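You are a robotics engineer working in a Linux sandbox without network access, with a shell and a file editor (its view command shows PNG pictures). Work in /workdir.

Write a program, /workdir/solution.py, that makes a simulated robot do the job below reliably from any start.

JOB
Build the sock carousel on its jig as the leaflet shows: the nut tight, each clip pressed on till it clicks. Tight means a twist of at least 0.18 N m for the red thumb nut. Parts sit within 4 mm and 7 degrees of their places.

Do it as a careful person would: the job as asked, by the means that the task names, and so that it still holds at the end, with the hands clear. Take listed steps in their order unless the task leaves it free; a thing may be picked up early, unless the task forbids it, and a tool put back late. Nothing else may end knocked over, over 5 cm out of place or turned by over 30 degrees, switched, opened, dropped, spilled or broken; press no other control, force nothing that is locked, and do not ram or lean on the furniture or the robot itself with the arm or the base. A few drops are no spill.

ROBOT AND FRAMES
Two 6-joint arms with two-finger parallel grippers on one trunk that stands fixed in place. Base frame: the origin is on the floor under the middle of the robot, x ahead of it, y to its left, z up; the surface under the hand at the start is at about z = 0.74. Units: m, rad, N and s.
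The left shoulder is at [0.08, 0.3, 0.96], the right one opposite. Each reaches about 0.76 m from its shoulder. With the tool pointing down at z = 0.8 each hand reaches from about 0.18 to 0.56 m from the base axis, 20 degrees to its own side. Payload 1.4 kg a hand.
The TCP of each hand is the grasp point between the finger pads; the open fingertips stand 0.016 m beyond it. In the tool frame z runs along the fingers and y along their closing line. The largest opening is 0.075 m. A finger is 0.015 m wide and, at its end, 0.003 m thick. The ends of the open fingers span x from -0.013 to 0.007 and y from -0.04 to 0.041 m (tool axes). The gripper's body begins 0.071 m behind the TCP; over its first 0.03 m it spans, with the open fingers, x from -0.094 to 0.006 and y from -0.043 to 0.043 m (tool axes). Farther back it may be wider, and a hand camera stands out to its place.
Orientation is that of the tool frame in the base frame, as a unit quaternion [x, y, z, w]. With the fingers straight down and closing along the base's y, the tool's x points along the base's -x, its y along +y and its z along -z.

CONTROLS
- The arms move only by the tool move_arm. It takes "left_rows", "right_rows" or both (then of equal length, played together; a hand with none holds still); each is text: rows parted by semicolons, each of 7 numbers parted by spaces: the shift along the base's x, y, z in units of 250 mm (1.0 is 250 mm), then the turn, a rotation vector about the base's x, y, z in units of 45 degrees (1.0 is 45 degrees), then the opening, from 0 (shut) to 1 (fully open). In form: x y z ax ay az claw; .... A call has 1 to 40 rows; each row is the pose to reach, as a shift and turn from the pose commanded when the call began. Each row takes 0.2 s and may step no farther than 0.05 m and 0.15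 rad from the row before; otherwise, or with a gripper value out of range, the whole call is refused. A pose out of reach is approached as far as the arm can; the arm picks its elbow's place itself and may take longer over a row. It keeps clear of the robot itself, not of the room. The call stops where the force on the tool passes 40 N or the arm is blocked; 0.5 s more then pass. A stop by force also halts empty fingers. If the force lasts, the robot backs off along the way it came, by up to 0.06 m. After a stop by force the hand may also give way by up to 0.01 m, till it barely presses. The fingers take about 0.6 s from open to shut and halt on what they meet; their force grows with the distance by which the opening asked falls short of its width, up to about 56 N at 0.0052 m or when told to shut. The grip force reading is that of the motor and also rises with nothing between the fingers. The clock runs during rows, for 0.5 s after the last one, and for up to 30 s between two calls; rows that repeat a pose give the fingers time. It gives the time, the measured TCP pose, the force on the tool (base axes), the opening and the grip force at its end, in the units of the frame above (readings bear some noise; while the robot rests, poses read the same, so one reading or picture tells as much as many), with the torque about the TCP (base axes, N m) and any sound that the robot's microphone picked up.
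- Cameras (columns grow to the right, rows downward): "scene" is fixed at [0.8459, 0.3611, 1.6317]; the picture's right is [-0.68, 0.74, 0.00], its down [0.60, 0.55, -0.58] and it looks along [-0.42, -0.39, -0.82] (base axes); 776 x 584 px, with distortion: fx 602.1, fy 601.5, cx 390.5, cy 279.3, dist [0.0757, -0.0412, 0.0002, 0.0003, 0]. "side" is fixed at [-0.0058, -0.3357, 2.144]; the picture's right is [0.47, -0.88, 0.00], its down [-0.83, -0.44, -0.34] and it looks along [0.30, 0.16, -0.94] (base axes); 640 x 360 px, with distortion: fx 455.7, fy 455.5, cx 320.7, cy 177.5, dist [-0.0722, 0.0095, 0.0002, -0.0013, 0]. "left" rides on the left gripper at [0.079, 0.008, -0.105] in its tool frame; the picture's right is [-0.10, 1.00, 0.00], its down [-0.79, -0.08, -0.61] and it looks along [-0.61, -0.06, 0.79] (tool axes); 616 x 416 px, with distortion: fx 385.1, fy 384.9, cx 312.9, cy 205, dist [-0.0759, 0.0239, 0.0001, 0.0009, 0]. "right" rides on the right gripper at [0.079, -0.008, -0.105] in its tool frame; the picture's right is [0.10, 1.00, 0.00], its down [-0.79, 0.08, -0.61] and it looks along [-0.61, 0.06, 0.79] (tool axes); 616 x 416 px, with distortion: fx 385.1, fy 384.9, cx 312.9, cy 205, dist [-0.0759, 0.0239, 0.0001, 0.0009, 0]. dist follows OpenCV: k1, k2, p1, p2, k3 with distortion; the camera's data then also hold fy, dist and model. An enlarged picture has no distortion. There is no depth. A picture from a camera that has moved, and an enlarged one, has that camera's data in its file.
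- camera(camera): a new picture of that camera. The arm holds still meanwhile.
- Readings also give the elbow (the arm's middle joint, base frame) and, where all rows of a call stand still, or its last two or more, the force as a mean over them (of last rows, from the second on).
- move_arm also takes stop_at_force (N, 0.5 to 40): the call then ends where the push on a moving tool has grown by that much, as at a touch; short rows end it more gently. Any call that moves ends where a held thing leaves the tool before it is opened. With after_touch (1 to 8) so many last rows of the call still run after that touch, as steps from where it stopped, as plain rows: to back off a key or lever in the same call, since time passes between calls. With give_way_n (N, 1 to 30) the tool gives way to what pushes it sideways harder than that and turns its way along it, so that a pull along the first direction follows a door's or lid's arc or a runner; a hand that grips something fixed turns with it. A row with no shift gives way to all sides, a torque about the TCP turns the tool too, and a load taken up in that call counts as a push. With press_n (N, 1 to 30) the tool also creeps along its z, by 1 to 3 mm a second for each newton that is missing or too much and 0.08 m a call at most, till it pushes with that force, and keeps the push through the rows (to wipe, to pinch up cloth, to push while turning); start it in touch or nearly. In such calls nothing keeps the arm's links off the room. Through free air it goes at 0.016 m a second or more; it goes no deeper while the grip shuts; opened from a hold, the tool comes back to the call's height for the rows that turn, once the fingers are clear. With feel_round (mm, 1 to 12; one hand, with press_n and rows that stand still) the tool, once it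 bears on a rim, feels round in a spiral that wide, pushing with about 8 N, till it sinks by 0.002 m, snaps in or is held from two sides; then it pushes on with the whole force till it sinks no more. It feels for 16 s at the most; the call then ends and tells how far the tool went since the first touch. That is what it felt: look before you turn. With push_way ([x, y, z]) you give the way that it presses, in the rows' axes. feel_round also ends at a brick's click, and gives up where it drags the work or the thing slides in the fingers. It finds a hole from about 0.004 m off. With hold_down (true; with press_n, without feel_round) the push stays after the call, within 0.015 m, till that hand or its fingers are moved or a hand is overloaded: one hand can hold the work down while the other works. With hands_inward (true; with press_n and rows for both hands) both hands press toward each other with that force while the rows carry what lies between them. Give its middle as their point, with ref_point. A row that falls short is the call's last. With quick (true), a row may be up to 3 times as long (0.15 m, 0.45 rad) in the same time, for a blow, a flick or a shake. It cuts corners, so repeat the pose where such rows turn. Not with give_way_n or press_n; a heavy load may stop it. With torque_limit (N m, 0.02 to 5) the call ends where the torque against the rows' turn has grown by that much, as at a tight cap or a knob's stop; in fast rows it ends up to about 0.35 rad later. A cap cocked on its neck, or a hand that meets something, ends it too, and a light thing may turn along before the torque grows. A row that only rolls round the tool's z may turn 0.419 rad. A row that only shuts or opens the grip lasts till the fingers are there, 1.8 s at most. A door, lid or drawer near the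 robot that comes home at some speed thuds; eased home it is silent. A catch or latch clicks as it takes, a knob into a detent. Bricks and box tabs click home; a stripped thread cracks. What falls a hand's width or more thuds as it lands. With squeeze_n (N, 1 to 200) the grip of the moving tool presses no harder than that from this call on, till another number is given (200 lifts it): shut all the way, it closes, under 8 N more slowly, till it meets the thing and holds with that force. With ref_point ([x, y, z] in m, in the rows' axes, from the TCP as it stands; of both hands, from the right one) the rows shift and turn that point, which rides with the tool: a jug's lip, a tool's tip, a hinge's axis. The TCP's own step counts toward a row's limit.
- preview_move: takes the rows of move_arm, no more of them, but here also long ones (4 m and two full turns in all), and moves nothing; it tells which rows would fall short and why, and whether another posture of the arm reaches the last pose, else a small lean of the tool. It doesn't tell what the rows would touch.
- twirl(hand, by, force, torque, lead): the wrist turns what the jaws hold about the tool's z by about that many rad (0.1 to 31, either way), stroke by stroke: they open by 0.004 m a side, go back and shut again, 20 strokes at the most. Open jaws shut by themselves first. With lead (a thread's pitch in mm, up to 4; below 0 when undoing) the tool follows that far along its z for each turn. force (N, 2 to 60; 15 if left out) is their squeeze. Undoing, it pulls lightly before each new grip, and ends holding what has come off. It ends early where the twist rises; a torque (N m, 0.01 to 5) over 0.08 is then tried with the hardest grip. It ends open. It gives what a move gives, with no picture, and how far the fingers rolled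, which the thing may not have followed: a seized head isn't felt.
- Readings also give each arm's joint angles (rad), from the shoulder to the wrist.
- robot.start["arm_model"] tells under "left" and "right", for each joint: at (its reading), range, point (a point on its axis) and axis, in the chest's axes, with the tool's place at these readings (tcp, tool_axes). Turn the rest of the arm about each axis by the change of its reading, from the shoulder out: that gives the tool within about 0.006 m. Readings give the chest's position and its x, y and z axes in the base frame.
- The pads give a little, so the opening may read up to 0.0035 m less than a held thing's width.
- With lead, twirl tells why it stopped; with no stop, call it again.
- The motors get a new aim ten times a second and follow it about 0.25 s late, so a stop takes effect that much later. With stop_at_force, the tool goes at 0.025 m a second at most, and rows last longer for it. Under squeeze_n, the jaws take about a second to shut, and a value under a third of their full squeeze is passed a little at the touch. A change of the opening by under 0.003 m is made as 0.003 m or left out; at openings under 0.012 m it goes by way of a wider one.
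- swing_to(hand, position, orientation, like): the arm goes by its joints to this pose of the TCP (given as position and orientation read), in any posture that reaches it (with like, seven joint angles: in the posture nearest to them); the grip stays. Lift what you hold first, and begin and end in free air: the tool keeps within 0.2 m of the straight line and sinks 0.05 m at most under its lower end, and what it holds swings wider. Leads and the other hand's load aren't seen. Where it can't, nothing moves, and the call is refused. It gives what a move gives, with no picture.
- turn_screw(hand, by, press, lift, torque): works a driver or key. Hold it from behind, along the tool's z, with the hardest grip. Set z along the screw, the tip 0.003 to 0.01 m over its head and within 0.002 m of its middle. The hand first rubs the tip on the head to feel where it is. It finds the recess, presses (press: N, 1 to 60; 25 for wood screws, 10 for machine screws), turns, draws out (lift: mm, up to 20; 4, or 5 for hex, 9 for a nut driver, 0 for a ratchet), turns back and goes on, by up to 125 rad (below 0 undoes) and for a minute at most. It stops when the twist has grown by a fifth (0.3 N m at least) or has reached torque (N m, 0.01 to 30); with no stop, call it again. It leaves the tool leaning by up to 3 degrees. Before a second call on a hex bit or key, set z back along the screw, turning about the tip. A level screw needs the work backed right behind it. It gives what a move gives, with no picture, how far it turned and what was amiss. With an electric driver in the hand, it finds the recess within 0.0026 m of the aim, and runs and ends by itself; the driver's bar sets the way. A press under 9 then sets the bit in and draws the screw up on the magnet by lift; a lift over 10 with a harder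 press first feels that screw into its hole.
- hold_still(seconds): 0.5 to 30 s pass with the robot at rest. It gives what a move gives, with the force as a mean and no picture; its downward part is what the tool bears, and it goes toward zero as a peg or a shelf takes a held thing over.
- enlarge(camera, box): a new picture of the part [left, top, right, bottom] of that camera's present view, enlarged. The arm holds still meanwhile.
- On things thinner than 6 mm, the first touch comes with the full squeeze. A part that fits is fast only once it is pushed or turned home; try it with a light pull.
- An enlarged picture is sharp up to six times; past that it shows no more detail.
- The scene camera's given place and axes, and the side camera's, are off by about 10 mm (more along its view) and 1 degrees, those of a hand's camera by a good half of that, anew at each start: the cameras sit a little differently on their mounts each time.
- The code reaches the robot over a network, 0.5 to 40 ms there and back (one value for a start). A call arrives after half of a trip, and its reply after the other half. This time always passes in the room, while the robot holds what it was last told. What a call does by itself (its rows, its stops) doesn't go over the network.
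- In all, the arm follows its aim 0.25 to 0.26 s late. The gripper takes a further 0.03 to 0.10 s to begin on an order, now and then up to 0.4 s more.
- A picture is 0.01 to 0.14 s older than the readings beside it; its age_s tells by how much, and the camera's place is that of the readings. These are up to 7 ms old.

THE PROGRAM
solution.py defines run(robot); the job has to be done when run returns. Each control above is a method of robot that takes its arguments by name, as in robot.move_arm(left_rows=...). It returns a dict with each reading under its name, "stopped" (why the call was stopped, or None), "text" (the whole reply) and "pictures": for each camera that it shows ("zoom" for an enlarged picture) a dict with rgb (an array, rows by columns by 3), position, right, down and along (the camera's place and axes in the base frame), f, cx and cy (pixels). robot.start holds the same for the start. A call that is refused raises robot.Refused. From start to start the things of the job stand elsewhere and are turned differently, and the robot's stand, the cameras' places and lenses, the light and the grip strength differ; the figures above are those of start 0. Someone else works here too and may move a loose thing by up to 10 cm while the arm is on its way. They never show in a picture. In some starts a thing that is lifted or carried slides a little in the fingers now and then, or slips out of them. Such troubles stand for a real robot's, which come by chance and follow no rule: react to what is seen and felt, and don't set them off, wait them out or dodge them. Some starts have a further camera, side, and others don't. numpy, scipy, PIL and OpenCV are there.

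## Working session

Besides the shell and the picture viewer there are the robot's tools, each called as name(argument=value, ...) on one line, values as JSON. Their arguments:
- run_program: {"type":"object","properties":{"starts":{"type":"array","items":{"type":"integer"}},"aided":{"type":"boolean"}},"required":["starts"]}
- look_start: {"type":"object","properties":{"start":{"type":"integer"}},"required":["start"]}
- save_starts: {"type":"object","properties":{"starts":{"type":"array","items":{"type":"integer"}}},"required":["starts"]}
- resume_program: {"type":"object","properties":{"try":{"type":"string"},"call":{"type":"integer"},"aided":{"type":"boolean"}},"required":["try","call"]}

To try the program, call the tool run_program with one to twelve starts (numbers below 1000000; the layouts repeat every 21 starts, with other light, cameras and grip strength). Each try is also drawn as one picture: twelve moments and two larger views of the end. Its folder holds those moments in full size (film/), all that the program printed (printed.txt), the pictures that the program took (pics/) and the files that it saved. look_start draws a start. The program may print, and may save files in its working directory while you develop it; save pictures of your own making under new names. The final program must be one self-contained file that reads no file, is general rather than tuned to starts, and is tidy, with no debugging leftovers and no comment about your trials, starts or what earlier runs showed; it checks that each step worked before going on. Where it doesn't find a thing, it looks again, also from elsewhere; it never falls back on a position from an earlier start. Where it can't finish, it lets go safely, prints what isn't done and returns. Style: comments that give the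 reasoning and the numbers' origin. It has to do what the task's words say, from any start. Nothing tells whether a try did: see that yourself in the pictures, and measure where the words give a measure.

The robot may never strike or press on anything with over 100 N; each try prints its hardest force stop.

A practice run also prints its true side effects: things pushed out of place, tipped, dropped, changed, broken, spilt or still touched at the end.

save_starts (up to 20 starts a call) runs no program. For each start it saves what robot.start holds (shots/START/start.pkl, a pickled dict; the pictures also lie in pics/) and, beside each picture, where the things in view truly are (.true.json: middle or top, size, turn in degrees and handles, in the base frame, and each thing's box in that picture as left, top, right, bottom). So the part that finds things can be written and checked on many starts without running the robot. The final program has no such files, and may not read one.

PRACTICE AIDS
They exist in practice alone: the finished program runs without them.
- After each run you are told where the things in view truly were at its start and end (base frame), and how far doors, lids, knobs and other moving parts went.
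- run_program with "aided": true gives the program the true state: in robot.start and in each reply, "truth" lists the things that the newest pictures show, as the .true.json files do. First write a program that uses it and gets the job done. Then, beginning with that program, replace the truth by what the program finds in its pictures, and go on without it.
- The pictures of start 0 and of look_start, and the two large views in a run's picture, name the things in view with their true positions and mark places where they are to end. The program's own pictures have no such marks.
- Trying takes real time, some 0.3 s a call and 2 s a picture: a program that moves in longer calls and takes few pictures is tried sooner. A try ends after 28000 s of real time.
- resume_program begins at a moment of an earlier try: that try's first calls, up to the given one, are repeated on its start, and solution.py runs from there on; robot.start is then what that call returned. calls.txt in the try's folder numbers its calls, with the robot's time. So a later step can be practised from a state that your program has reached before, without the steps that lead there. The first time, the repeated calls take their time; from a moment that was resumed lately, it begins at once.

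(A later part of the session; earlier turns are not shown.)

```bash
cd /workdir && cat src/60_hand.py src/70_cell.py
```

```text
# ---------------------------------------------------------------- moving a hand

WIDEST = 75 * MM


class Trouble(Exception):
    """A step didn't work; whoever catches this looks again and tries anew."""


class Lacking(Exception):
    """Something is missing without which the work can't go on."""


class Hand:
    """One arm. Poses that go in and out are true ones; the calibration turns them into readings."""

    def __init__(self, robot, name, calibration):
        self.robot, self.name, self.calibration = robot, name, calibration
        self.q, self.trail, self.reply = None, np.zeros(6), None
        self.held = self.grip = None
        self.heard = ""
        self.note(robot.start)
        self.opening = self.width
        self.any_view = View(robot.start["pictures"][name], name)
        self.any_view.rgb = self.any_view.tones = None

    def note(self, reply):
        self.reply = reply
        self.read = pose(reply[self.name + "_position"], Rotation.from_quat(reply[self.name + "_orientation"]).as_matrix())
        q = inverse(self.name, self.read)
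        if np.isnan(q).any():
            q = np.delete(reply[self.name + "_joint angles"], 2)
        if self.q is not None:
            # A joint that turns back takes up its slack within about 0.006 rad.
            self.trail = np.clip(self.trail + (q - self.q) / 0.003, -1, 1)
        self.q, self.width, self.heard = q, reply[self.name + "_grip_width"], self.heard + str(reply.get("heard", ""))
        self.force, self.torque = np.array(reply[self.name + "_wrist_force"]), np.array(reply[self.name + "_torque"])
        return reply

    @property
    def tool(self):
        return self.calibration.tool(self.name, self.q, self.trail)

    def zoom(self, points, margin):
        """An enlarged picture of some points, with a margin in metres round them."""
        view = self.any_view
        seen = apply(inv(self.tool @ self.calibration.mount(self.name)), points)
        uv = np.clip(view.pixels(seen), 0, view.size - 1)
        half = (np.ptp(uv, axis=0) / 2 + margin * view.f / seen[:, 2].mean()) / view.size
        half = np.clip(half.max(), 0.125, 0.49) * view.size
        middle = np.clip((uv.min(axis=0) + uv.max(axis=0)) / 2, half, view.size - 1 - half)
        return self.look([*(middle - half), *(middle + half)])

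    def look(self, box=None):
        if box is None:
            view = View(self.robot.camera(camera=self.name)["pictures"][self.name], self.name)
        else:
            view = View(self.robot.enlarge(camera=self.name, box=[int(b) for b in box])["pictures"]["zoom"], self.name)
        view.q = inverse(self.name, view.given @ inv(MOUNT[self.name]))
        view.terms = Calibration.terms(self.name, view.q, self.trail)
        view.pose, view.opening = self.calibration.camera(view), self.width
        return view

    def play(self, steps, **options):
        """Plays rows; a step is a shift and a turn from the pose commanded so far."""
        claw = np.clip(self.opening / WIDEST, 0, 1)
        rows = "; ".join(" ".join(f"{v:.6f}" for v in (*(s[:3] / 0.25), *(s[3:] / (45 * DEG)), claw)) for s in steps)
        reply = self.note(self.robot.move_arm(**{self.name + "_rows": rows}, **options))
        if self.held is not None and self.width < 1 * MM:
            raise Trouble(f"the {self.held.kind.name} slipped out of the fingers")
        if "out of reach" in reply["text"]:
            raise Trouble(f"the {self.name} arm can't reach a pose")
        return reply

    def slide(self, step, pace=0.03, rest=0, **options):
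        """Moves straight by a step, pace metres to the row."""
        count = int(max(norm(step[:3]) / pace, norm(step[3:]) / 0.12)) + 1
        return self.play([step * min(k / count, 1) for k in range(1, count + rest + 1)], **options)

    def step_to(self, tool):
        """The step that brings the tool truly to a pose, with the slack that the joints take up."""
        turning = inverse(self.name, inv(self.calibration.base(self.name)) @ tool) - inverse(self.name, inv(self.calibration.base(self.name)) @ self.tool)
        q = self.calibration.joints(self.name, tool, np.clip(self.trail + turning / 0.0008, -1, 1))
        if np.isnan(q).any():
            raise Trouble("a pose is out of reach")
        return gap(self.read, forward(self.name, q))

    def settle(self, tool, within=1 * MM, pace=0.03, tries=4):
        """Goes straight to a pose, and makes up for what the soft joints leave undone."""
        for _ in range(tries):
            miss = gap(self.tool, tool)
            if norm(miss[:3]) < within and norm(miss[3:]) < 0.5 * DEG + within / 0.2:
                break
            if self.slide(self.step_to(tool), pace)["stopped"]:
                raise Trouble("the arm was stopped: " + str(self.reply["stopped"]))
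        return gap(self.tool, tool)

    def sweep(self, postures):
        """Follows straight lines in joint angles through the postures."""
        path = np.vstack([np.linspace(a, b, int(np.abs(b - a).max() / 0.015) + 2)[1:]
                          for a, b in zip([self.q] + postures, postures)])
        poses = [forward(self.name, q) for q in path]
        while poses:
            steps, last, origin = [], np.zeros(6), self.read
            # A row may step 0.05 m and 0.15 rad; the first and last ones are shorter, to ease the arm.
            while poses and len(steps) < 39 and norm(last[3:]) < 2.5:
                ease = 0.55 if not steps or len(poses) < 8 else 1.0
                step = gap(origin, poses.pop(0))
                while poses:
                    ahead = gap(origin, poses[0])
                    if norm((ahead - last)[:3]) > 0.048 * ease or norm((ahead - last)[3:]) > 0.145 * ease:
                        break
                    step = ahead
                    poses.pop(0)
                steps.append(step)
                last = step
            if self.play(steps)["stopped"]:
                raise Trouble("the arm was stopped: " + str(self.reply["stopped"]))

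    def trace_path(self, tools, **options):
        """Moves through true poses, one to a row, the first being about where the tool is. Whatever
        push the hand exerts there is kept up on the way."""
        rough = self.calibration.rough_joints(self.name, np.array(tools))
        trails = np.vstack([self.trail, np.clip(np.diff(rough, axis=0) / 0.003, -1, 1)])
        reads = [forward(self.name, self.calibration.joints(self.name, tool, trail)) for tool, trail in zip(tools, trails)]
        return self.play([gap(reads[0], read) for read in reads[1:]], **options)

    def open(self, opening, **options):
        self.opening = opening
        return self.play([np.zeros(6)], **options)

    def balls(self, opening=None):
        balls = hand_balls(self.name, max(self.width, self.opening) if opening is None else opening)
        return balls if self.held is None else np.vstack([balls, carried(self.grip, self.held.kind.balls)])

    def solids(self):
        """This arm as an obstacle to the other one."""
        balls = np.vstack([arm_balls(self.name, self.q), carried(self.tool, np.array([(-10, 0, -10, 45), (-44, 0, -70, 80), (85, 0, -112, 25)]) * MM),
                           np.c_[np.linspace(arm_base(self.name), chain(self.name, self.q)[1][2], 4), np.full(4, 0.05)]])
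        return [Solid(pose(b[:3]), -np.full(3, b[3] / MM + 15), np.full(3, b[3] / MM + 15), True) for b in balls]


# ---------------------------------------------------------------- the work place

def aimed(z, x_hint):
    """Axes with this z, and x as near to the hint as can be."""
    z = unit(np.asarray(z, float))
    x = unit(x_hint - (x_hint @ z) * z)
    return np.array([x, np.cross(z, x), z]).T


class Part:
    def __init__(self, kind, place):
        self.kind, self.place = kind, place
        self.fitted, self.sharp = False, 0.0

    @property
    def middle(self):
        return apply(self.place, self.kind.middle)

    def solids(self):
        return [s.at(self.place) for s in self.kind.solids]


class Cell:
    """The robot, and what it knows of the things on the table."""

    # Drawn in and turned outward, a hand is clear of the table and of the other arm's work.
    PARKED = np.array([-0.6, -0.25, 1.75, 1.3, np.pi / 2, 0])

    def __init__(self, robot):
        self.robot, self.calibration = robot, Calibration()
        self.hands = {name: Hand(robot, name, self.calibration) for name in SIDE}
        self.leaflet = self.board = self.table = self.last_laid = None
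        self.parts, self.jig_known, self.last_seen = [], False, np.array([0.4, 0, TABLE])
        self.random = np.random.default_rng(0)

    @property
    def jig(self):
        return self.calibration.jig

    def other(self, hand):
        return self.hands["left" if hand.name == "right" else "right"]

    def obstacles(self, without=()):
        solids = [TABLE_SOLID] + TRUNK_SOLIDS
        for place, pieces in ((self.jig if self.jig_known else None, JIG_SOLIDS), (self.leaflet, LEAFLET_SOLIDS), (self.board, BOARD_SOLIDS),
                              (self.table, WALL_SOLIDS)):
            solids += [s.at(place) for s in pieces if place is not None]
        held = [hand.held for hand in self.hands.values()]
        return solids + [s for part in self.parts if part not in held and part not in without for s in part.solids()]

    def room_at(self, hand, postures, balls, solids):
        """The clearance of an arm in each posture."""
        tools = np.array([self.calibration.tool(hand.name, q) for q in postures])
        postures, balls = np.array(postures), carried(tools, balls)
        return np.minimum(clearance(np.concatenate([balls, arm_balls(hand.name, postures)], axis=1), solids),
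                          own_room(hand.name, postures, balls) + 10 * MM)

    def route(self, hand, goal, margin):
        """Postures to pass on the way to goal, or None. An end may have less room than the
        margin; the way then has to gain room as it leaves that end."""
        balls, solids = hand.balls(), self.obstacles() + self.other(hand).solids()
        ends = np.minimum(self.room_at(hand, [hand.q, goal], balls, solids), margin) - 1.5 * MM

        def free(a, b):
            path = np.linspace(a, b, int(np.abs(b - a).max() / 0.04) + 3)
            need = np.minimum(ends[0] + 0.05 * np.abs(path - hand.q).max(axis=1), ends[1] + 0.05 * np.abs(path - goal).max(axis=1))
            return np.all(self.room_at(hand, path, balls, solids) >= np.minimum(need, margin))

        def raised(q, height):
            high = inverse(hand.name, shift(z=height) @ forward(hand.name, q))
            return high if np.isfinite(strain(high)) else drawn_in(q, height / 0.3)

        def drawn_in(q, share):
            return q + share * (np.r_[q[0], 0.1, 1.5, 1.3, q[4:]] - q)

        ways = [[goal]]
        for lift, amounts in ((raised, (0.04, 0.09, 0.15)), (drawn_in, (0.5, 1))):
            for amount in amounts:
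                first, last = lift(hand.q, amount), lift(goal, amount)
                ways += [[lift((hand.q + goal) / 2, amount), goal], [first, goal], [last, goal], [first, last, goal]]
        ways += [[raised(hand.q, 0.06), drawn_in(self.random.uniform(np.minimum(hand.q, goal), np.maximum(hand.q, goal)), self.random.random()),
                  raised(goal, 0.06), goal] for _ in range(20)]
        return next((way for way in ways if all(free(a, b) for a, b in zip([hand.q] + way, way))), None)

    def travel(self, hand, goal, margin=15 * MM):
        """Takes a hand to a posture through free air; the other one makes room first."""
        other = self.other(hand)
        if goal is not self.PARKED and np.abs(other.q - self.PARKED).max() > 0.2:
            self.travel(other, self.PARKED)
        way = self.route(hand, goal, margin) or self.route(hand, goal, margin / 2)
        if way is None:
            raise Trouble(f"no free way for the {hand.name} arm")
        hand.sweep(way)

    def fixed_views(self):
        views = []
        for name in self.robot.start["pictures"]:
            if name not in SIDE:
                view = View(self.robot.camera(camera=name)["pictures"][name], name)
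                view.pose = self.calibration.camera(view)
                views.append(view)
        return views

    # ------------------------------------------------------------ finding the jig, and calibrating on it

    def blockers(self, view, without=()):
        """What may stand between a camera and a thing, in the camera's frame."""
        back = inv(view.pose)
        things = [(part.kind.shape, back @ part.place, 1.5 * MM) for part in self.parts
                  if part not in without and view.inside(view.project(part.middle), -150)
                  and all(part is not hand.held for hand in self.hands.values())]
        if view.camera in SIDE:
            hand, own = self.hands[view.camera], inv(self.calibration.mount(view.camera))
            things.append((hand_shape(view.opening), own, 1.2 * MM))
            if hand.held is not None and hand.held not in without:
                things.append((hand.held.kind.shape, own @ hand.grip, 2 * MM))
        return things

    def sight_fingers(self, view):
        """The fingers in a hand's own picture tell where its camera sits."""
        shape = Shape(fingers(view.opening, 4))
        shape.sharp[:] = False
        seen = inv(self.calibration.mount(view.camera))
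        offset, _ = Edges(view, shape, seen, spacing=3).best_shift(28)
        seen = nudge(seen, np.r_[offset / view.f * 0.12, 0, 0, 0, 0])
        x, covariance, (score,) = fit_edges([(view, shape, lambda x: nudge(seen, x), ())], [5 * MM] * 3 + [1 * DEG] * 3, (14, 9, 5, 3))
        if score > 0.45:
            self.calibration.add(view, "hand", nudge(seen, x), covariance + np.diag([0.3 * MM] * 3 + [0.3 * DEG] * 3) ** 2)
            view.pose = self.calibration.camera(view)
        return score > 0.45

    def sight_jig(self, view):
        """Fits the jig to a view, and adds that to the calibration. Tells whether it was seen."""
        seen, unsure = self.calibration.expect(view, "jig")
        blockers = self.blockers(view)
        doubt = np.sqrt(unsure[0, 0] + unsure[1, 1]) / seen[2, 3] * view.f
        hub = HUB if not any(part.fitted for part in self.parts) else None
        if doubt > 6:
            offset, _ = Edges(view, RIM, seen, blockers).best_shift(int(min(3.5 * doubt, 130)))
            moved = np.r_[(view.pixels(seen[:3, 3]) + offset - view.centre) / view.f, 1]
            seen = pose(rotation=rot(np.cross(unit(seen[:3, 3]), unit(moved)))) @ seen
            x, _, _ = fit_edges([(view, RIM, lambda x: nudge(seen, x), blockers)], [0.01, 0.01, 0.02, 0.07, 0.07, 0.07], (24, 16, 10, 5))
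            seen = nudge(seen, x)
        if hub and (doubt > 6 or np.trace(unsure[3:, 3:]) > (2 * DEG) ** 2):
            turns = np.arange(-36, 36, 3) * DEG
            scores = [Edges(view, hub, seen @ turn(Z, a), blockers, 2.5).best_shift(3)[1] for a in turns]
            seen = seen @ turn(Z, turns[np.argmax(scores)])
        targets = [(view, shape, lambda x: nudge(seen, x), blockers) for shape in (RIM, hub) if shape]
        x, covariance, scores = fit_edges(targets, [5 * MM] * 3 + [3 * DEG] * 3, (8, 5, 3))
        if scores[0] < 0.3 or scores[-1] < 0.25:
            return False
        self.calibration.add(view, "jig", nudge(seen, x), covariance)
        view.pose = self.calibration.camera(view)
        return True

    def viewpoints(self, hand, point, distances, count):
        """Random postures from which a hand's camera has a point just above its fingertips."""
        tools = []
        for _ in range(count):
            lean = rot(np.r_[self.random.uniform(-0.8, 0.8, 2), 0])
            axes = lean @ rot(Z * self.random.uniform(-np.pi, np.pi)) @ DOWN
            camera = pose(rotation=axes) @ self.calibration.mount(hand.name)
            ray = unit(np.array([self.random.uniform(-0.2, 0.2), self.random.uniform(-0.3, -0.2), 1]))
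            tools.append(pose(point - apply(camera, ray * self.random.uniform(*distances)), axes))
        postures = self.calibration.rough_joints(hand.name, np.array(tools))
        return postures[strain(postures) < 0.8]

    def calibrate(self, hand, count=8):
        """Looks at the jig from the postures that teach most about this arm. Returns the views."""
        solids = self.obstacles()
        postures = self.viewpoints(hand, self.jig[:3, 3], (0.2, 0.42), 1500)[:150]
        room = self.room_at(hand, postures, hand_balls(hand.name, WIDEST), solids)
        views = []
        for q in postures[room > 0.035]:
            view = SimpleNamespace(camera=hand.name, q=q, terms=Calibration.terms(hand.name, q, np.zeros(6)))
            camera = self.calibration.camera(view)
            view.steep, view.distance = -unit(self.jig[:3, 3] - camera[:3, 3])[2], norm(self.jig[:3, 3] - camera[:3, 3])
            if view.steep > 0.55:
                views.append(view)
        seen, own, taken = 0, 0, []

        def worth(view):
            if seen == 0:
                return view.steep - 3 * abs(view.distance - 0.3) - 0.1 * np.abs(view.q - hand.q).max()
            _, rates, noise = self.calibration.predict(view, "jig")
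            noise = noise + np.diag([1.5 * MM] * 3 + [0.6 * DEG] * 3) ** 2 * view.distance ** 2
            gain = np.linalg.slogdet(np.eye(6) + np.linalg.solve(noise, rates @ self.calibration.covariance @ rates.T))[1]
            return gain - 0.15 * gain * np.abs(view.q - hand.q).max()

        for _ in range(2 * count):
            if seen == count or not views:
                break
            goal = views.pop(int(np.argmax([worth(v) for v in views]))).q
            hand.opening = (WIDEST, 45 * MM)[min(own, 1)]
            self.travel(hand, goal, 30 * MM)
            view = hand.look()
            if own < 2:
                own += self.sight_fingers(view)
            seen += self.sight_jig(view)
            taken.append(view)
        if seen < 3:
            raise Trouble(f"the {hand.name} camera doesn't find the jig")
        return taken

    def locate_jig(self):
        """Finds the jig roughly: in the first pictures, then with the arms out of the way, then
        with the hands' cameras from several places."""
        views = [View(picture, name) for name, picture in self.robot.start["pictures"].items()]
        for hand in self.hands.values():
            self.travel(hand, self.PARKED)
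        fixed = self.fixed_views()
        finds = [find_rim(view) for view in views + fixed]
        for name, azimuth in (("left", 0.4), ("right", 0.4), ("left", -0.1), ("right", -0.1), ("left", 0.8), ("right", 0.8)):
            # The board and the floor score up to about 0.4.
            if max(score for _, score in finds) > 0.55:
                break
            self.travel(self.hands[name], np.array([azimuth, 0, 1.3, 1.3, np.pi / 2, 0]))
            finds.append(find_rim(self.hands[name].look()))
        middle, score = max(finds, key=lambda find: find[1])
        if score < 0.45:
            raise Trouble("the jig isn't to be seen")
        self.calibration.jig_guess, self.jig_known = pose(middle), True
        self.leaflet, _ = find_leaflet(fixed, middle)
```

```bash
cd /workdir && cat src/75_parts.py
```

```text
# ---------------------------------------------------------------- finding the parts

def colour_map(view, colour):
    """How surely each pixel has a part's colour, from 0 to 1. The limits lie midway between the
    parts' tints and those of the table and the wood, in light and in shadow."""
    light, red, yellow = view.tones.transpose(2, 0, 1)
    if colour == "green":
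        return ramp(-red, 0.12, 0.26) * ramp(yellow, -0.15, -0.03)
    if colour == "blue":
        return ramp(-yellow, 0.12, 0.26) * ramp(-red, 0.08, 0.2)
    if colour == "red":
        return ramp(red - 0.6 * yellow, 0.22, 0.4)
    if colour == "yellow":
        return ramp(yellow - 1.25 * red, 0.25, 0.42) * ramp(red, -0.12, -0.02) * ramp(yellow, 0.3, 0.45)
    return ramp(-np.hypot(red, yellow), -0.3, -0.2) * ramp(light, 4.3, 4.7)


def silhouette(view, shape, place, grow=0):
    mask = np.zeros(view.rgb.shape[:2], np.uint8)
    for piece in shape.pieces:
        seen = apply(inv(view.pose) @ place, piece)
        if seen[:, 2].min() > 0.005:
            cv2.fillConvexPoly(mask, cv2.convexHull(np.clip(view.pixels(seen), -3e4, 3e4).round().astype(np.int32)), 1)
    return cv2.dilate(mask, np.ones((2 * grow + 1, 2 * grow + 1), np.uint8)) > 0


def level_moves(kind, place):
    """A lattice of small shifts and turns of a part on a level top, in the part's own axes."""
    steps = np.arange(-9, 9.1, 1.5) * MM
    if kind.round or kind.stands(place):
        return grid_of(steps, steps, *[[0]] * 4) @ both(place)
    yaws = np.arange(-4, 5) * 2 * MM / (kind.high - kind.middle).max()
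    along = rot(Z * heading(place[:3, :3] @ kind.length))
    return grid_of(np.arange(-13.5, 14, 1.5) * MM, steps[1:-1], [0], [0], [0], yaws) @ both(along.T @ place[:3, :3])


class Finder(Cell):
    """Keeps the list of parts in step with what the pictures show."""

    def on_jig(self, spot):
        return spot[2] > JIG_TOP - 20 * MM and norm((spot - self.jig[:3, 3])[:2]) < 0.135

    def support(self, spot):
        """The height of what a thing lies on at this spot."""
        x, y, _ = apply(inv(self.board), spot)
        return JIG_TOP if self.on_jig(spot) else TABLE + BOARD_TOP * MM * (abs(x) < 0.145 and abs(y) < 0.064)

    def uneven(self, spot):
        """Whether a part with its middle here could lean on the board's edge, on a peg or on an arm."""
        x, y, _ = apply(inv(self.board), spot)
        return abs(x) < 0.175 and abs(y) < 0.094 or self.on_jig(spot)

    def screens(self, view):
        """The big things that may hide a part from a camera, in the room's frame; the jig comes first."""
        things = [(RIM, self.jig), (STAND, self.jig), (LEAFLET, self.leaflet), (SHELF, np.eye(4))]
        if view.camera in SIDE:
            things.append((hand_shape(view.opening), view.pose @ inv(self.calibration.mount(view.camera))))
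        return things

    def fit_part(self, view, kind, guess, spread, schedule, without=(), roam=False):
        """Lays a part on the edges of a view. spread is given for a shift and a turn about its
        middle, in the guess's own axes. Returns its place and how well it fits, from 0 to 1."""
        centre, back, eye = guess @ pose(kind.middle), pose(-kind.middle), inv(view.pose)
        blockers = self.blockers(view, without) + [(RIM, eye @ self.jig, 1 * MM)] * int(centre[2, 3] < JIG_TOP - 20 * MM)
        target = (view, kind.shape, lambda x: eye @ centre @ twist(x) @ back, blockers)
        if roam:
            centre = centre @ twist(search_edges(*target, level_moves(kind, guess), 1.5 * MM)[0])
        if not kind.round and not kind.stands(guess):
            # The long edges tell nothing about the place along them: that is searched for.
            centre = centre @ twist(fit_edges([target], spread, schedule[:2], spacing=3.0)[0])
            centre = centre @ twist(search_edges(*target, np.outer(np.arange(-14, 15) * MM, np.r_[kind.length, 0, 0, 0]), MM)[0])
            schedule = schedule[1:]
        x, _, (score,) = fit_edges([target], spread, schedule, spacing=3.0)
        place = centre @ twist(x) @ back
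        return place, score + self.evidence(view, kind, place)

    def evidence(self, view, kind, place):
        """What the faces of a part add to the score of its edges."""
        if kind is ARM:
            # An arm's two ends differ in little else than that the hole is dark.
            points = apply(place, np.array([(0, 0, ARM_TOP), (6, 0, ARM_TOP), (-6, 0, ARM_TOP)]) * MM)
            if place[2, 2] < 0.8 or not self.in_sight(view, points, 2).all():
                return 0.0
            light = sample(view.tones, view.project(points)[:, None])[:, 0, 0]
            return 0.2 * float(ramp(light[1:].mean() - light[0], 0.1, 0.4)) - 0.1
        total, eye = 0.0, unit(apply(inv(place), view.pose[:3, 3]) - kind.middle)
        for normal, across, sign in ((X, Y, -1), (Y, X, 1)) if kind in CLIPS else ():
            # A clip's flat faces are plain, while its sides show the gap between the jaws.
            grid = grid_of(np.linspace(0.33, 0.8, 12) * kind.high[2], np.linspace(-0.5, 0.5, 9) * kind.high[0])
            points = apply(place, grid[:, :1] * Z + grid[:, 1:] * across + np.sign(eye @ normal) * normal * 0.88 * kind.high[0])
            rows = self.in_sight(view, points, 2).reshape(12, 9).all(axis=1)
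            if rows.sum() > 3:
                tones = sample(view.tones, view.project(points).reshape(12, 9, 2)[rows])
                busy = ramp(np.median(np.linalg.norm(np.ptp(tones, axis=1), axis=1)), 0.12, 0.4)
                total += 0.08 * sign * (2 * busy - 1) * ramp(abs(eye @ normal), 0.25, 0.5)
        return float(total)

    def resting_spread(self, kind, place, height=1.2):
        """How far a fit may take a part from a resting place, in the part's axes."""
        leaning = not kind.stands(place) and self.uneven(apply(place, kind.middle))
        room = np.diag([4 * MM, 4 * MM, (5 if leaning else height) * MM] + [(8 if leaning else 0.7) * DEG] * 2 + [(0.01 if kind.round else 10) * DEG]) ** 2
        return both(place.T) @ room @ both(place)

    def colour_share(self, view, kind, place, colours=None):
        """The share of a part's body that is in sight, and how much of that has its colour."""
        points = apply(place, kind.body)
        shown = self.in_sight(view, points, 3)
        colours = colour_map(view, kind.colour).astype(np.float32) if colours is None else colours
        return shown.mean(), sample(colours, view.project(points[shown])[:, None]).mean() if shown.any() else 0.0

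    def settle_on(self, view, kind, spot, yaw):
        """The resting place near a spot and heading, either way round, that fits a view best."""
        fits = []
        for rest in kind.rests:
            for flip in (0,) if kind.round else (0, np.pi):
                guess = pose((*spot[:2], self.support(spot)), rot(Z * (yaw + flip))) @ rest
                fits.append(self.fit_part(view, kind, guess, self.resting_spread(kind, guess), view.reaches(spot, (4, 2.5, 1.2, 0))))
        return max(fits, key=lambda fit: fit[1])

    def blob_guesses(self, view, kind, colours, unknown):
        """Spots and headings at which a part's body would cover its colour best, blob by blob."""
        count, labels, stats, centres = cv2.connectedComponentsWithStats((colours > 0.5).astype(np.uint8))
        height = apply(kind.rests[0], kind.middle)[2]
        flat = apply(kind.rests[0], kind.body)
        length, width = np.ptp(apply(kind.rests[0], kind.shape.corners), axis=0)[:2] / 2
        around = np.array([(x, y * (width + 5 * MM), height) for x in np.linspace(-length, length, 8) for y in (1, -1)]
                          + [(x * (length + 4 * MM), y * width / 2, height) for x in (1, -1) for y in (-1, -0.3, 0.3, 1)])
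        for k in 1 + np.argsort(-stats[1:, 4]):
            spot = view.on_level(centres[k], JIG_TOP + height)
            high = norm((spot - self.jig[:3, 3])[:2]) < 0.126
            spot = spot if high else view.on_level(centres[k], TABLE + height)
            scale = view.f / norm(spot - view.pose[:3, 3])
            if view.rays(centres[k])[2] > -0.4 or not self.on_table(spot) or stats[k, 4] < 1.1 * length * width * scale ** 2:
                continue
            pixels = np.argwhere(labels == k)[:, ::-1]
            spots = view.on_level(pixels[self.random.integers(len(pixels), size=250)], self.support(spot) + height) - height * Z
            best, maybe = None, colours + 0.5 * unknown[int(high)]
            for yaw in [0] if kind.round else np.arange(0, 180, 5) * DEG:
                inner, outer = (view.project(spots[:, None] + p @ rot(Z * yaw).T) for p in (flat, around))
                score = sample(maybe, inner).mean(axis=1) - 0.6 * sample(colours, outer).mean(axis=1)
                if best is None or score.max() > best[0]:
                    best = score.max(), spots[score.argmax()], yaw
            if best[0] > 0.4:
                yield best[1:]

    def disc_guesses(self, view, colours):
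        """The white disc hardly stands out from the table; its dark hole does."""
        cell = 1.5 * MM
        xs, ys = np.arange(-0.26, 0.4, cell), np.arange(-0.65, 0.7, cell)
        spots = apply(self.table, grid_of(xs, ys, [12 * MM])).reshape(len(xs), len(ys), 3)
        uv = np.clip(view.project(spots), -9, 9999)
        light, plain = sample(view.tones, uv)[..., 0], (sample(colours, uv) * view.inside(uv)).astype(np.float32)
        radius = np.hypot(*np.mgrid[-16:17, -16:17]) * cell / MM

        def mean(image, inner, outer):
            ring = ((radius >= inner) & (radius < outer)).astype(np.float32)
            return cv2.filter2D(image, -1, ring / ring.sum())

        score = (mean(light, 6.5, 10.5) - mean(light, 0, 3.5)) * (mean(plain, 7, 22) > 0.85)
        for _ in range(3):
            i, j = np.unravel_index(score.argmax(), score.shape)
            if score[i, j] > 0.12 and self.in_sight(view, spots[i, j][None])[0]:
                yield spots[i, j] - 12 * MM * Z, 0.0
            score[max(i - 12, 0):i + 13, max(j - 12, 0):j + 13] = 0

    def observe(self, view):
        """Drops the loose parts that a view shows to be gone, finds anew those that it shows
        better than any view before, and adds those that are new."""
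        masks = [silhouette(view, shape, place, 2) for shape, place in self.screens(view)]
        hidden = np.any(masks[2:], axis=0)
        for kind in KINDS:
            if len(self.fitted(kind)) == kind.count:
                continue
            colours = (colour_map(view, kind.colour) * ~hidden).astype(np.float32)
            # What can't be seen of a part on the table, and of one on the jig.
            unknown = [(mask * (1 - colours)).astype(np.float32) for mask in (np.any(masks, axis=0), hidden)]
            doubted = []
            for part in self.loose(kind):
                distance = norm(part.middle - view.pose[:3, 3])
                shown, colour = self.colour_share(view, kind, part.place, colours)
                if shown > 0.5 and distance < 0.6 and (colour < 0.3 or shown ** 2 * view.f / distance > 1.1 * part.sharp):
                    self.parts.remove(part)
                    doubted.append((part, colour))
            for part in self.parts:
                if part.kind is kind:
                    colours[silhouette(view, kind.shape, part.place, 3)] = 0
            found = []
            for _ in range(3):
                guesses = self.disc_guesses(view, colours) if kind is DISC else self.blob_guesses(view, kind, colours, unknown)
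                added = [part for part in (self.add_part(view, kind, colours, *guess) for guess in guesses) if part]
                for part in added:
                    colours[silhouette(view, kind.shape, part.place, 3)] = 0
                found += added
                if not added or kind.count == 1:
                    break
            for part, colour in doubted:
                again = min(found, key=lambda p: norm(p.middle - part.middle), default=None)
                if again and norm(again.middle - part.middle) < 25 * MM:
                    found.remove(again)
                    part.place, part.sharp = again.place, again.sharp
                    self.parts[self.parts.index(again)] = part
                elif colour > 0.3 and kind is not DISC and not self.overlaps(part):
                    self.parts.append(part)
        self.trace("seen", view, [(p.kind.shape, p.place) for p in self.parts], [len(self.loose(k)) for k in KINDS])

    def overlaps(self, part):
        """Whether a part would fill the same room as a known one of its kind."""
        body = apply(part.place, part.kind.body)
        return any((solid.distance(body) < 1 * MM).mean() > 0.2 for other in self.parts if other.kind is part.kind for solid in other.solids())

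    def add_part(self, view, kind, colours, spot, yaw):
        distance = norm(spot - view.pose[:3, 3])
        if distance > 0.62:
            return None
        place, score = self.settle_on(view, kind, spot, yaw)
        part = Part(kind, place)
        shown, colour = self.colour_share(view, kind, place, colours)
        if self.overlaps(part) or shown < (0.3 if kind is ARM else 0.55) or colour < 0.55 or score < 0.25:
            return None
        part.sharp = shown ** 2 * view.f / distance
        self.parts.append(part)
        return part

    def loose(self, kind):
        held = [hand.held for hand in self.hands.values()]
        return [part for part in self.parts if part.kind is kind and not part.fitted and part not in held]

    def fitted(self, kind):
        return [part for part in self.parts if part.kind is kind and part.fitted]

    def on_table(self, spot, margin=-0.02):
        x, y, _ = apply(inv(self.table), spot)
        return -0.235 + margin < x < 0.43 - margin and abs(y) < 0.7 - margin

    def in_sight(self, view, spots, border=12):
        """Which spots a view shows, with no finger, jig, leaflet or shelf before them."""
        shown = view.inside(view.project(spots), border) & (apply(inv(view.pose), spots)[:, 2] > 0.05)
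        for shape, place in self.screens(view):
            shown[shown] = ~shape.hides(apply(inv(place), view.pose[:3, 3]), apply(inv(place), spots[shown]), 1 * MM)
        return shown

    # ------------------------------------------------------------ looking about

    def outlook(self, hand, q, opening=0.0):
        """The view, without a picture, that a hand's camera would have in a posture."""
        view = copy.copy(hand.any_view)
        view.q, view.opening, view.pose = q, opening, self.calibration.tool(hand.name, q) @ self.calibration.mount(hand.name)
        return view

    def outlooks(self, hand, aims, distances, each):
        """Views to be had from free postures in which a hand's camera looks at one of the aims."""
        postures = np.vstack([self.viewpoints(hand, aim, distances, 12 * each)[:each] for aim in aims])
        if len(postures):
            postures = postures[self.room_at(hand, postures, hand_balls(hand.name, 0), self.obstacles()) > 0.035]
        return [self.outlook(hand, q) for q in postures]

    def look_from(self, view):
        hand = self.hands[view.camera]
        hand.opening = 0.0
        self.travel(hand, view.q, 30 * MM)
        return hand.look()

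    def spots(self, xs, ys):
        """Spots 2 cm apart, in a part of the table's frame, where something could lie in view."""
        spots = apply(self.table, grid_of(np.arange(*xs, 0.02), np.arange(*ys, 0.02), [6 * MM]))
        spots[np.linalg.norm((spots - self.jig[:3, 3])[:, :2], axis=1) < 0.12, 2] = JIG_TOP + 6 * MM
        ahead, aside, _ = apply(inv(self.leaflet), spots).T
        return spots[((ahead < 0) | (np.abs(aside) > 0.22)) & ((spots[:, 0] > 0.15) | (np.abs(spots[:, 1]) > 0.44))]

    def tour(self, spots, weights=1.0):
        """Yields pictures that look down on the spots from about 0.35 m, till all are seen."""
        views = [view for hand in self.hands.values()
                 for view in self.outlooks(hand, spots[self.random.integers(len(spots), size=50)], (0.3, 0.45), 3)]
        for view in views:
            rays = spots - view.pose[:3, 3]
            distance = np.linalg.norm(rays, axis=1)
            view.shown = self.in_sight(view, spots, 25) & (distance < 0.56) & (-rays[:, 2] > 0.62 * distance)
        todo = np.ones(len(spots), bool)
        while views := [view for view in views if (view.shown & todo).sum() >= 5]:
            view = max(views, key=lambda v: ((v.shown & todo) * weights).sum() / (2 + np.abs(v.q - self.hands[v.camera].q).max()))
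            yield self.look_from(view)
            todo &= ~view.shown

    def close_up(self, points, landmarks=None):
        """A picture from above, and from near by, that shows as many of the points as can be."""
        middle = points.mean(axis=0)
        views = [view for hand in self.hands.values() for view in self.outlooks(hand, [middle], (0.2, 0.42), 60)]
        if not views:
            raise Trouble("a place can't be looked at")

        def worth(view):
            ray = middle - view.pose[:3, 3]
            return (8 * self.in_sight(view, points).mean() + (landmarks is not None and self.in_sight(view, landmarks).mean())
                    - 3 * unit(ray)[2] - 2 * norm(ray) - 0.2 * np.abs(view.q - self.hands[view.camera].q).max())

        return self.look_from(max(views, key=worth))

    def survey(self):
        """Calibrates both arms on the jig, and finds all that lies round it."""
        self.locate_jig()
        views = []
        for hand in sorted(self.hands.values(), key=lambda hand: norm(arm_base(hand.name) - self.jig[:3, 3])):
            views += self.calibrate(hand)
            self.travel(hand, self.PARKED)
        fixed = self.fixed_views()
        for view in fixed:
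            self.sight_jig(view)
        for view in fixed + views:
            view.pose = self.calibration.camera(view)
        self.leaflet, a = find_leaflet(fixed, self.jig[:3, 3])
        self.place_board(fixed + views[::2])
        views = list(self.tour(self.spots((-0.23, 0.32), (-0.48, 0.57))))
        self.place_board(fixed + [view for view in views if self.in_sight(view, apply(self.board, BOARD.corners)).mean() > 0.4])
        self.trace("fixed", fixed[0], [(LEAFLET, self.leaflet), (BOARD, self.board), (RIM, self.jig)], a, self.jig[:3, 3] / MM, (inv(self.table) @ self.board)[:2, 3] / MM)
        while views:
            self.observe(views.pop(0))

    def place_board(self, views):
        """The board lies square to the table, and so tells how that is turned."""
        self.board, _ = find_board(views, self.jig[:3, 3])
        self.table = pose((*self.jig[:2, 3], TABLE), self.board[:3, :3])

    def find(self, kind):
        """Looks for a missing part: first round the place where one was lost, then everywhere."""
        if self.loose(kind):
            return
        spots = self.spots((-0.23, 0.43), (-0.68, 0.69))
        for _ in range(2):
            for view in self.tour(spots, 0.02 + np.exp(-((spots - self.last_seen)[:, :2] ** 2).sum(axis=1) / 0.15 ** 2)):
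                self.observe(view)
                if self.loose(kind):
                    return
        raise Lacking(f"a {kind.name} isn't to be found")
```

```bash
cd /workdir && cat src/80_plan.py
```

```text
# ---------------------------------------------------------------- choosing grasps

# The middle of a pad's contact, and the corners of a fingertip, in the tool's frame.
PAD = np.array([0.5, 0, 10]) * MM
TIP = np.array([(6.2, 0, 15.5), (-4.5, 0, 15.5), (-17.9, 0, 2.4)]) * MM
HOVER = 40 * MM


def lowest_tip(tool, opening):
    return apply(tool, TIP)[:, 2].min() - abs(tool[2, 1]) * (opening / 2 + 3 * MM)


def grips_on(kind, place, rough):
    """Where a part at rest can be taken: a point, a closing line and the width there (in the
    part's frame), the height that the fingertips stay above, a cost, and by how many degrees
    the closing line may be swivelled and tilted off that line. Rough grips are good enough to
    carry a part, but not to fit it."""
    floor = apply(place, kind.shape.corners)[:, 2].min()
    level = [axis for axis in (X, Y, Z) if abs((place[:3, :3] @ axis)[2]) < 0.5]
    round_about = [rot(Z * a) @ X for a in np.arange(0, 180, 15) * DEG]
    # A tilt has to leave the upper fingertip 2.5 mm under the part's top when the lower one is on the floor.
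    swivel, tilt = (45, 24) if rough else (0, 0)
    if kind.round:
        point, width, under, tilt = (8.5, 25.5, 4, tilt / 2) if kind is DISC else (11, 28, 3 if rough else 5, tilt * 2 / 3)
        return [(point * MM * Z, axis, width * MM, floor + under * MM, 0, 0, tilt) for axis in round_about]
    if kind is ARM:
        # Near the hole, the push on the pin has little lever to turn the arm in the fingers.
        spots = [(x, abs(x - 53) / 120) for x in (0, 22, 37, 66, 85, 110)] if rough else [(x, (x - 22) / 60) for x in (22, 29, 37, 66, 80)]
        return ([(np.array([x, 0, 5.5]) * MM, axis, (13.8 if axis is Y else 11) * MM, floor, cost, swivel, tilt)
                 for x, cost in spots for axis in level if axis is not X]
                + [(np.array([INNER_PEG, 0, 16]) * MM, axis, 5 * MM, floor + ARM_TOP * MM, 0.6, 0, 0) for axis in round_about if rough])
    if kind.stands(place):
        shares, tilt = ((0.5, 0), (0.62, 0.3)), 0
    else:
        shares = ((0.5, 0), (0.72, 0.1), (0.3, 0.1), (0.11, 0.3)) if rough else ((0.72, 0), (0.6, 0.15), (0.45, 0.4), (0.25, 0.7))
    return [(share * kind.high[2] * Z, axis, 2 * kind.high[0] - 1.5 * MM, floor, cost, swivel, tilt)
            for share, cost in shares for axis in level if axis is not Z] + [(kind.middle, Z, kind.high[2], floor, 0.4, 0, 0)] * (rough and level[-1] is Z)


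def grasps_of(kind, place, rough=False):
    """Grasps on a part, leaning about the closing line by any angle that may be of use. In the
    part's frame, tool is the hand's pose once the part is held, and before its pose as the fingers
    close; they differ where the fingers come askew and square the part between them."""
    place = kind.levelled(place)
    grasps, back = [], inv(place)
    for point, axis, width, floor, cost, most_swivel, most_tilt in grips_on(kind, place, rough):
        centre = apply(place, point)
        for way in (1, -1):
            line = way * place[:3, :3] @ axis
            upright, along = aimed(-Z + (Z @ line) * line, np.cross(line, -Z)), unit(np.cross(line, Z))
            for swivel, tilt in grid_of(*(np.unique(np.linspace(-most, most, 7)) * DEG for most in (most_swivel, most_tilt))):
                askew = pose(centre) @ turn(Z, swivel) @ turn(along, tilt) @ pose(-centre)
                # Coming askew, a 15 mm wide finger has to pass a corner of the part.
                span = (width + 15 * MM * abs(np.sin(swivel))) / np.cos(swivel) + 9 * MM * abs(np.sin(tilt))
                up = askew[:3, :3] @ Z
                for lean in np.arange(-48, 49, 6) * DEG:
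                    axes = rot(line * lean) @ upright
                    tool = pose(centre - axes @ PAD, axes)
                    before = askew @ tool
                    tool[2, 3] += max(floor + 1.5 * MM - lowest_tip(tool, 0), 0)
                    before[:3, 3] += up / up[2] * max(floor + 1.5 * MM - lowest_tip(before, (span + 8 * MM) * bool(tilt)), 0)
                    tool = back @ tool
                    # With the camera on the far side from an arm's hole, the fingers hide the pin.
                    blind = kind is ARM and tool[0, 0] > 0 and not rough
                    grasps.append(SimpleNamespace(kind=kind, tool=tool, before=back @ before, width=width, span=span, lean=lean,
                                                  swivel=swivel, tilt=tilt, squared=back @ askew @ place,
                                                  cost=cost + 0.3 * lean ** 2 + 0.6 * blind + 1.2 * swivel ** 2 + 8 * tilt ** 2))
    return grasps


def with_margin(balls):
    """The farther a point is from the fingertips, the less exactly its place is known."""
    return balls + np.outer(0.5 * MM + 0.05 * np.maximum(15 * MM - balls[:, 2], 0), [0, 0, 0, 1])


def backed(tool, distance):
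    return tool @ shift(z=-distance)


class Planner(Finder):
    """Chooses a hand and a grasp that serve both to take a part and to put it in its place."""

    def effort(self, hand, tools):
        return strain(self.calibration.rough_joints(hand.name, tools))

    def room_for(self, hand, tools, balls, solids):
        """The least clearance of a hand and its arm over some poses, also from the arm itself."""
        tools = np.array(tools)
        postures = self.calibration.rough_joints(hand.name, tools)
        if not np.isfinite(strain(postures)).all():
            return -1.0
        balls = carried(tools, balls)
        return min(clearance(balls, solids).min(), clearance(arm_balls(hand.name, postures), solids).min() - 12 * MM,
                   own_room(hand.name, postures, balls).min())

    def opening_for(self, hand, tool, width, solids):
        """The widest useful opening with which the fingers pass the neighbours on their way in
        or out, and the cost of the squeeze. None if there is no room."""
        way = [backed(tool, d * HOVER) for d in (0, 0.2, 0.5, 1)]
        for spare, cost in ((8, 0), (6, 0.1), (4, 0.4), (2.5, 1.0)):
            opening = width + 2 * spare * MM
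            balls = with_margin(hand_balls(hand.name, opening))
            if self.room_for(hand, way, balls, solids) > 0:
                # What merely is under the fingertips doesn't count as near.
                near = clearance(carried(shift(z=3 * MM) @ tool, balls), solids)
                return opening, cost + 0.6 * float(1 - ramp(near, 0, 3 * MM))
        return None, np.inf

    def way_out(self, hand, tool, grasp, solids):
        """A shift that takes a gripped part clear: straight up, or else back along the fingers."""
        balls = np.vstack([with_margin(hand_balls(hand.name, grasp.width)), carried(inv(grasp.tool), grasp.kind.balls)])
        away = unit((tool[:3, 3] - self.jig[:3, 3]) * [1, 1, 0])
        for way in (Z, -tool[:3, 2], unit(Z + away), unit(Z + X), unit(0.5 * Z + away), unit(0.5 * Z + X)):
            if self.room_for(hand, [pose(way * d * HOVER) @ tool for d in (0.3, 0.6, 1)], balls, solids) > -0.5 * MM:
                return way * HOVER
        return None

    def take_effort(self, hand, places, grasps):
        tools = np.asarray(places)[..., None, :, :] @ np.array([g.before for g in grasps])
        return self.effort(hand, tools) + self.effort(hand, backed(tools, HOVER)) + [g.cost for g in grasps]

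    def rough_grasps(self, part):
        """The best few of the many rough grasps on a part for which a hand has room."""
        grasps, solids, chosen = grasps_of(part.kind, part.place, True), self.obstacles([part]), []
        # The part needs room to swing round, too; the first solids are the table and the robot.
        swung = part.place @ np.array([grasp.squared for grasp in grasps]) @ pose(part.kind.middle)
        balls = carried(pose(-part.kind.middle), part.kind.balls[::4])
        room = min(clearance(carried(part.place, part.kind.balls), solids[1:]), 0) - 2 * MM
        swings = clearance(carried(swung, balls), solids[1:]) > room
        for hand in self.hands.values():
            costs, found = np.where(swings, self.take_effort(hand, part.place, grasps), np.inf), []
            order = np.argsort(costs)[:np.isfinite(costs).sum()]
            shut, wide = (with_margin(hand_balls(hand.name, opening))[::3] for opening in (0, WIDEST))
            for some in np.array_split(order, len(order) // 200 + 1) if len(order) else []:
                tools = part.place @ np.array([grasps[i].before for i in some])
                shares = np.array([(grasps[i].span + 5 * MM) / WIDEST for i in some])[:, None, None]
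                free = clearance(carried(tools, shut + shares * (wide - shut)), solids, MM) > 0
                found += [grasps[i] for i, tool in zip(some[free], tools[free]) if self.opening_for(hand, tool, grasps[i].span, solids)[0]]
                if len(found) > 60:
                    break
            chosen += found
        return chosen

    def put_effort(self, hand, goals, grasps):
        tools = np.asarray(goals)[:, None] @ np.array([g.tool for g in grasps])
        # The wrist can turn the nut far only about the tool's own axis.
        askew = np.outer([goal[2, 3] > JIG_TOP for goal in goals], [g.kind is NUT and abs(g.lean) > DEG for g in grasps])
        return self.effort(hand, tools) + self.effort(hand, shift(z=HOVER) @ tools) + np.where(askew, np.inf, 0)

    def plan(self, part, place, goals, prices=0.0, then=None, limit=5.0, grasps=None):
        """The cheapest way to take a part from a place to one of the goals, or None.

        prices are the goals' own costs. then(goal) gives the cost of what is to follow, where
        the price was only a first guess at it."""
        solids, grasps = self.obstacles([part]), grasps or grasps_of(part.kind, place)
        prices, options = np.broadcast_to(prices, len(goals)), []
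        for hand in self.hands.values():
            first = self.take_effort(hand, place, grasps)
            some = np.flatnonzero(first < limit)
            if len(some):
                costs = first[some] + self.put_effort(hand, goals, [grasps[i] for i in some]) + prices[:, None]
                options += [(costs[j, i], hand, some[i], j) for j, i in np.argwhere(costs < limit)]
        options.sort(key=lambda option: option[0])
        takes, sequels, best, tried = {}, {}, None, 0
        for cost, hand, i, j in options:
            if cost >= limit - 0.1 or tried > (60 if best else 600):
                break
            grasp = grasps[i]
            if (hand, i) not in takes:
                opening, extra = self.opening_for(hand, place @ grasp.before, grasp.span, solids)
                out = self.way_out(hand, place @ grasp.before, grasp, solids) if opening else None
                takes[hand, i] = opening, out, np.inf if out is None else extra + 0.3 * (1 - out[2] / HOVER)
            opening, out, extra = takes[hand, i]
            cost += extra
            if cost + sequels.get(j, 0) >= limit:
                continue
            tried += 1
            if self.room_for(hand, [shift(z=d * HOVER) @ goals[j] @ grasp.tool for d in (0, 0.4, 1)],
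                             with_margin(hand_balls(hand.name, grasp.width)), solids) < 0:
                continue
            release, extra = self.opening_for(hand, goals[j] @ grasp.tool, grasp.width, solids)
            cost += extra / 2
            if then and cost < limit and j not in sequels:
                sequels[j] = max(then(goals[j]) - prices[j], 0)
            cost += sequels.get(j, 0)
            if cost < limit:
                limit = cost
                best = SimpleNamespace(cost=cost, hand=hand, part=part, place=place, grasp=grasp, opening=opening, out=out,
                                       goal=goals[j], release=release, final=then is None)
        return best

    def plan_via(self, part, stops, goals, rough=False):
        """A plan to set a part down at one of the stops, from which it can be taken to a goal."""
        first = self.rough_grasps(part) if rough else grasps_of(part.kind, part.place)
        if not len(stops) or not len(goals) or not first:
            return None
        grasps = grasps_of(part.kind, stops[0])
        prices = np.min([self.take_effort(hand, stops, grasps) + self.put_effort(hand, goals, grasps).min(axis=0)
                         for hand in self.hands.values()], axis=(0, 2))

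        def then(stop):
            sequel = self.plan(part, stop, goals)
            return sequel.cost if sequel else np.inf

        return self.plan(part, part.place, stops, prices, then, 8.0, first)

    def table_stops(self, part, rest=None):
        """Places on the bare table, well clear of everything, where a part can be laid."""
        kind, solids = part.kind, self.obstacles([part])[1:]
        if rest is None:
            rest = min(kind.rests, key=lambda rest: norm(np.abs(rest[2, :3]) - np.abs(part.place[2, :3])))
        spots = grid_of(np.arange(0.26, 0.56, 0.04), np.arange(-0.56, 0.57, 0.04), [TABLE + 10 * MM])
        room = clearance(np.c_[spots, 0 * spots[:, 0]][:, None], solids, 0.1)
        spots = spots[(room > 0.035) & [self.on_table(s, 0.07) for s in spots]]
        spots = spots[self.random.permutation(len(spots))[:40]]
        stops = np.array([on_table(x, y, yaw) @ rest for x, y, _ in spots for yaw in np.arange(0, 360, 30) * DEG]).reshape(-1, 4, 4)
        return stops[clearance(carried(stops, kind.balls), solids) > 0.022]

    def rim_stops(self, part):
        """Free places on the jig's rim, between the arms, where a clip can be stood up."""
        stops = np.array([self.jig @ turn(Z, (k + 0.5) * SLOT_TURN + aside * DEG) @ shift(r * MM) @ turn(Z, yaw * DEG)
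                          for k in range(5) for r, aside in ((112, -10), (112, 10), (88, 0)) for yaw in range(0, 360, 15)])
        others = [s for other in self.parts if other is not part for s in other.solids()]
        return stops[clearance(carried(stops, part.kind.balls), others) > 12 * MM]
```

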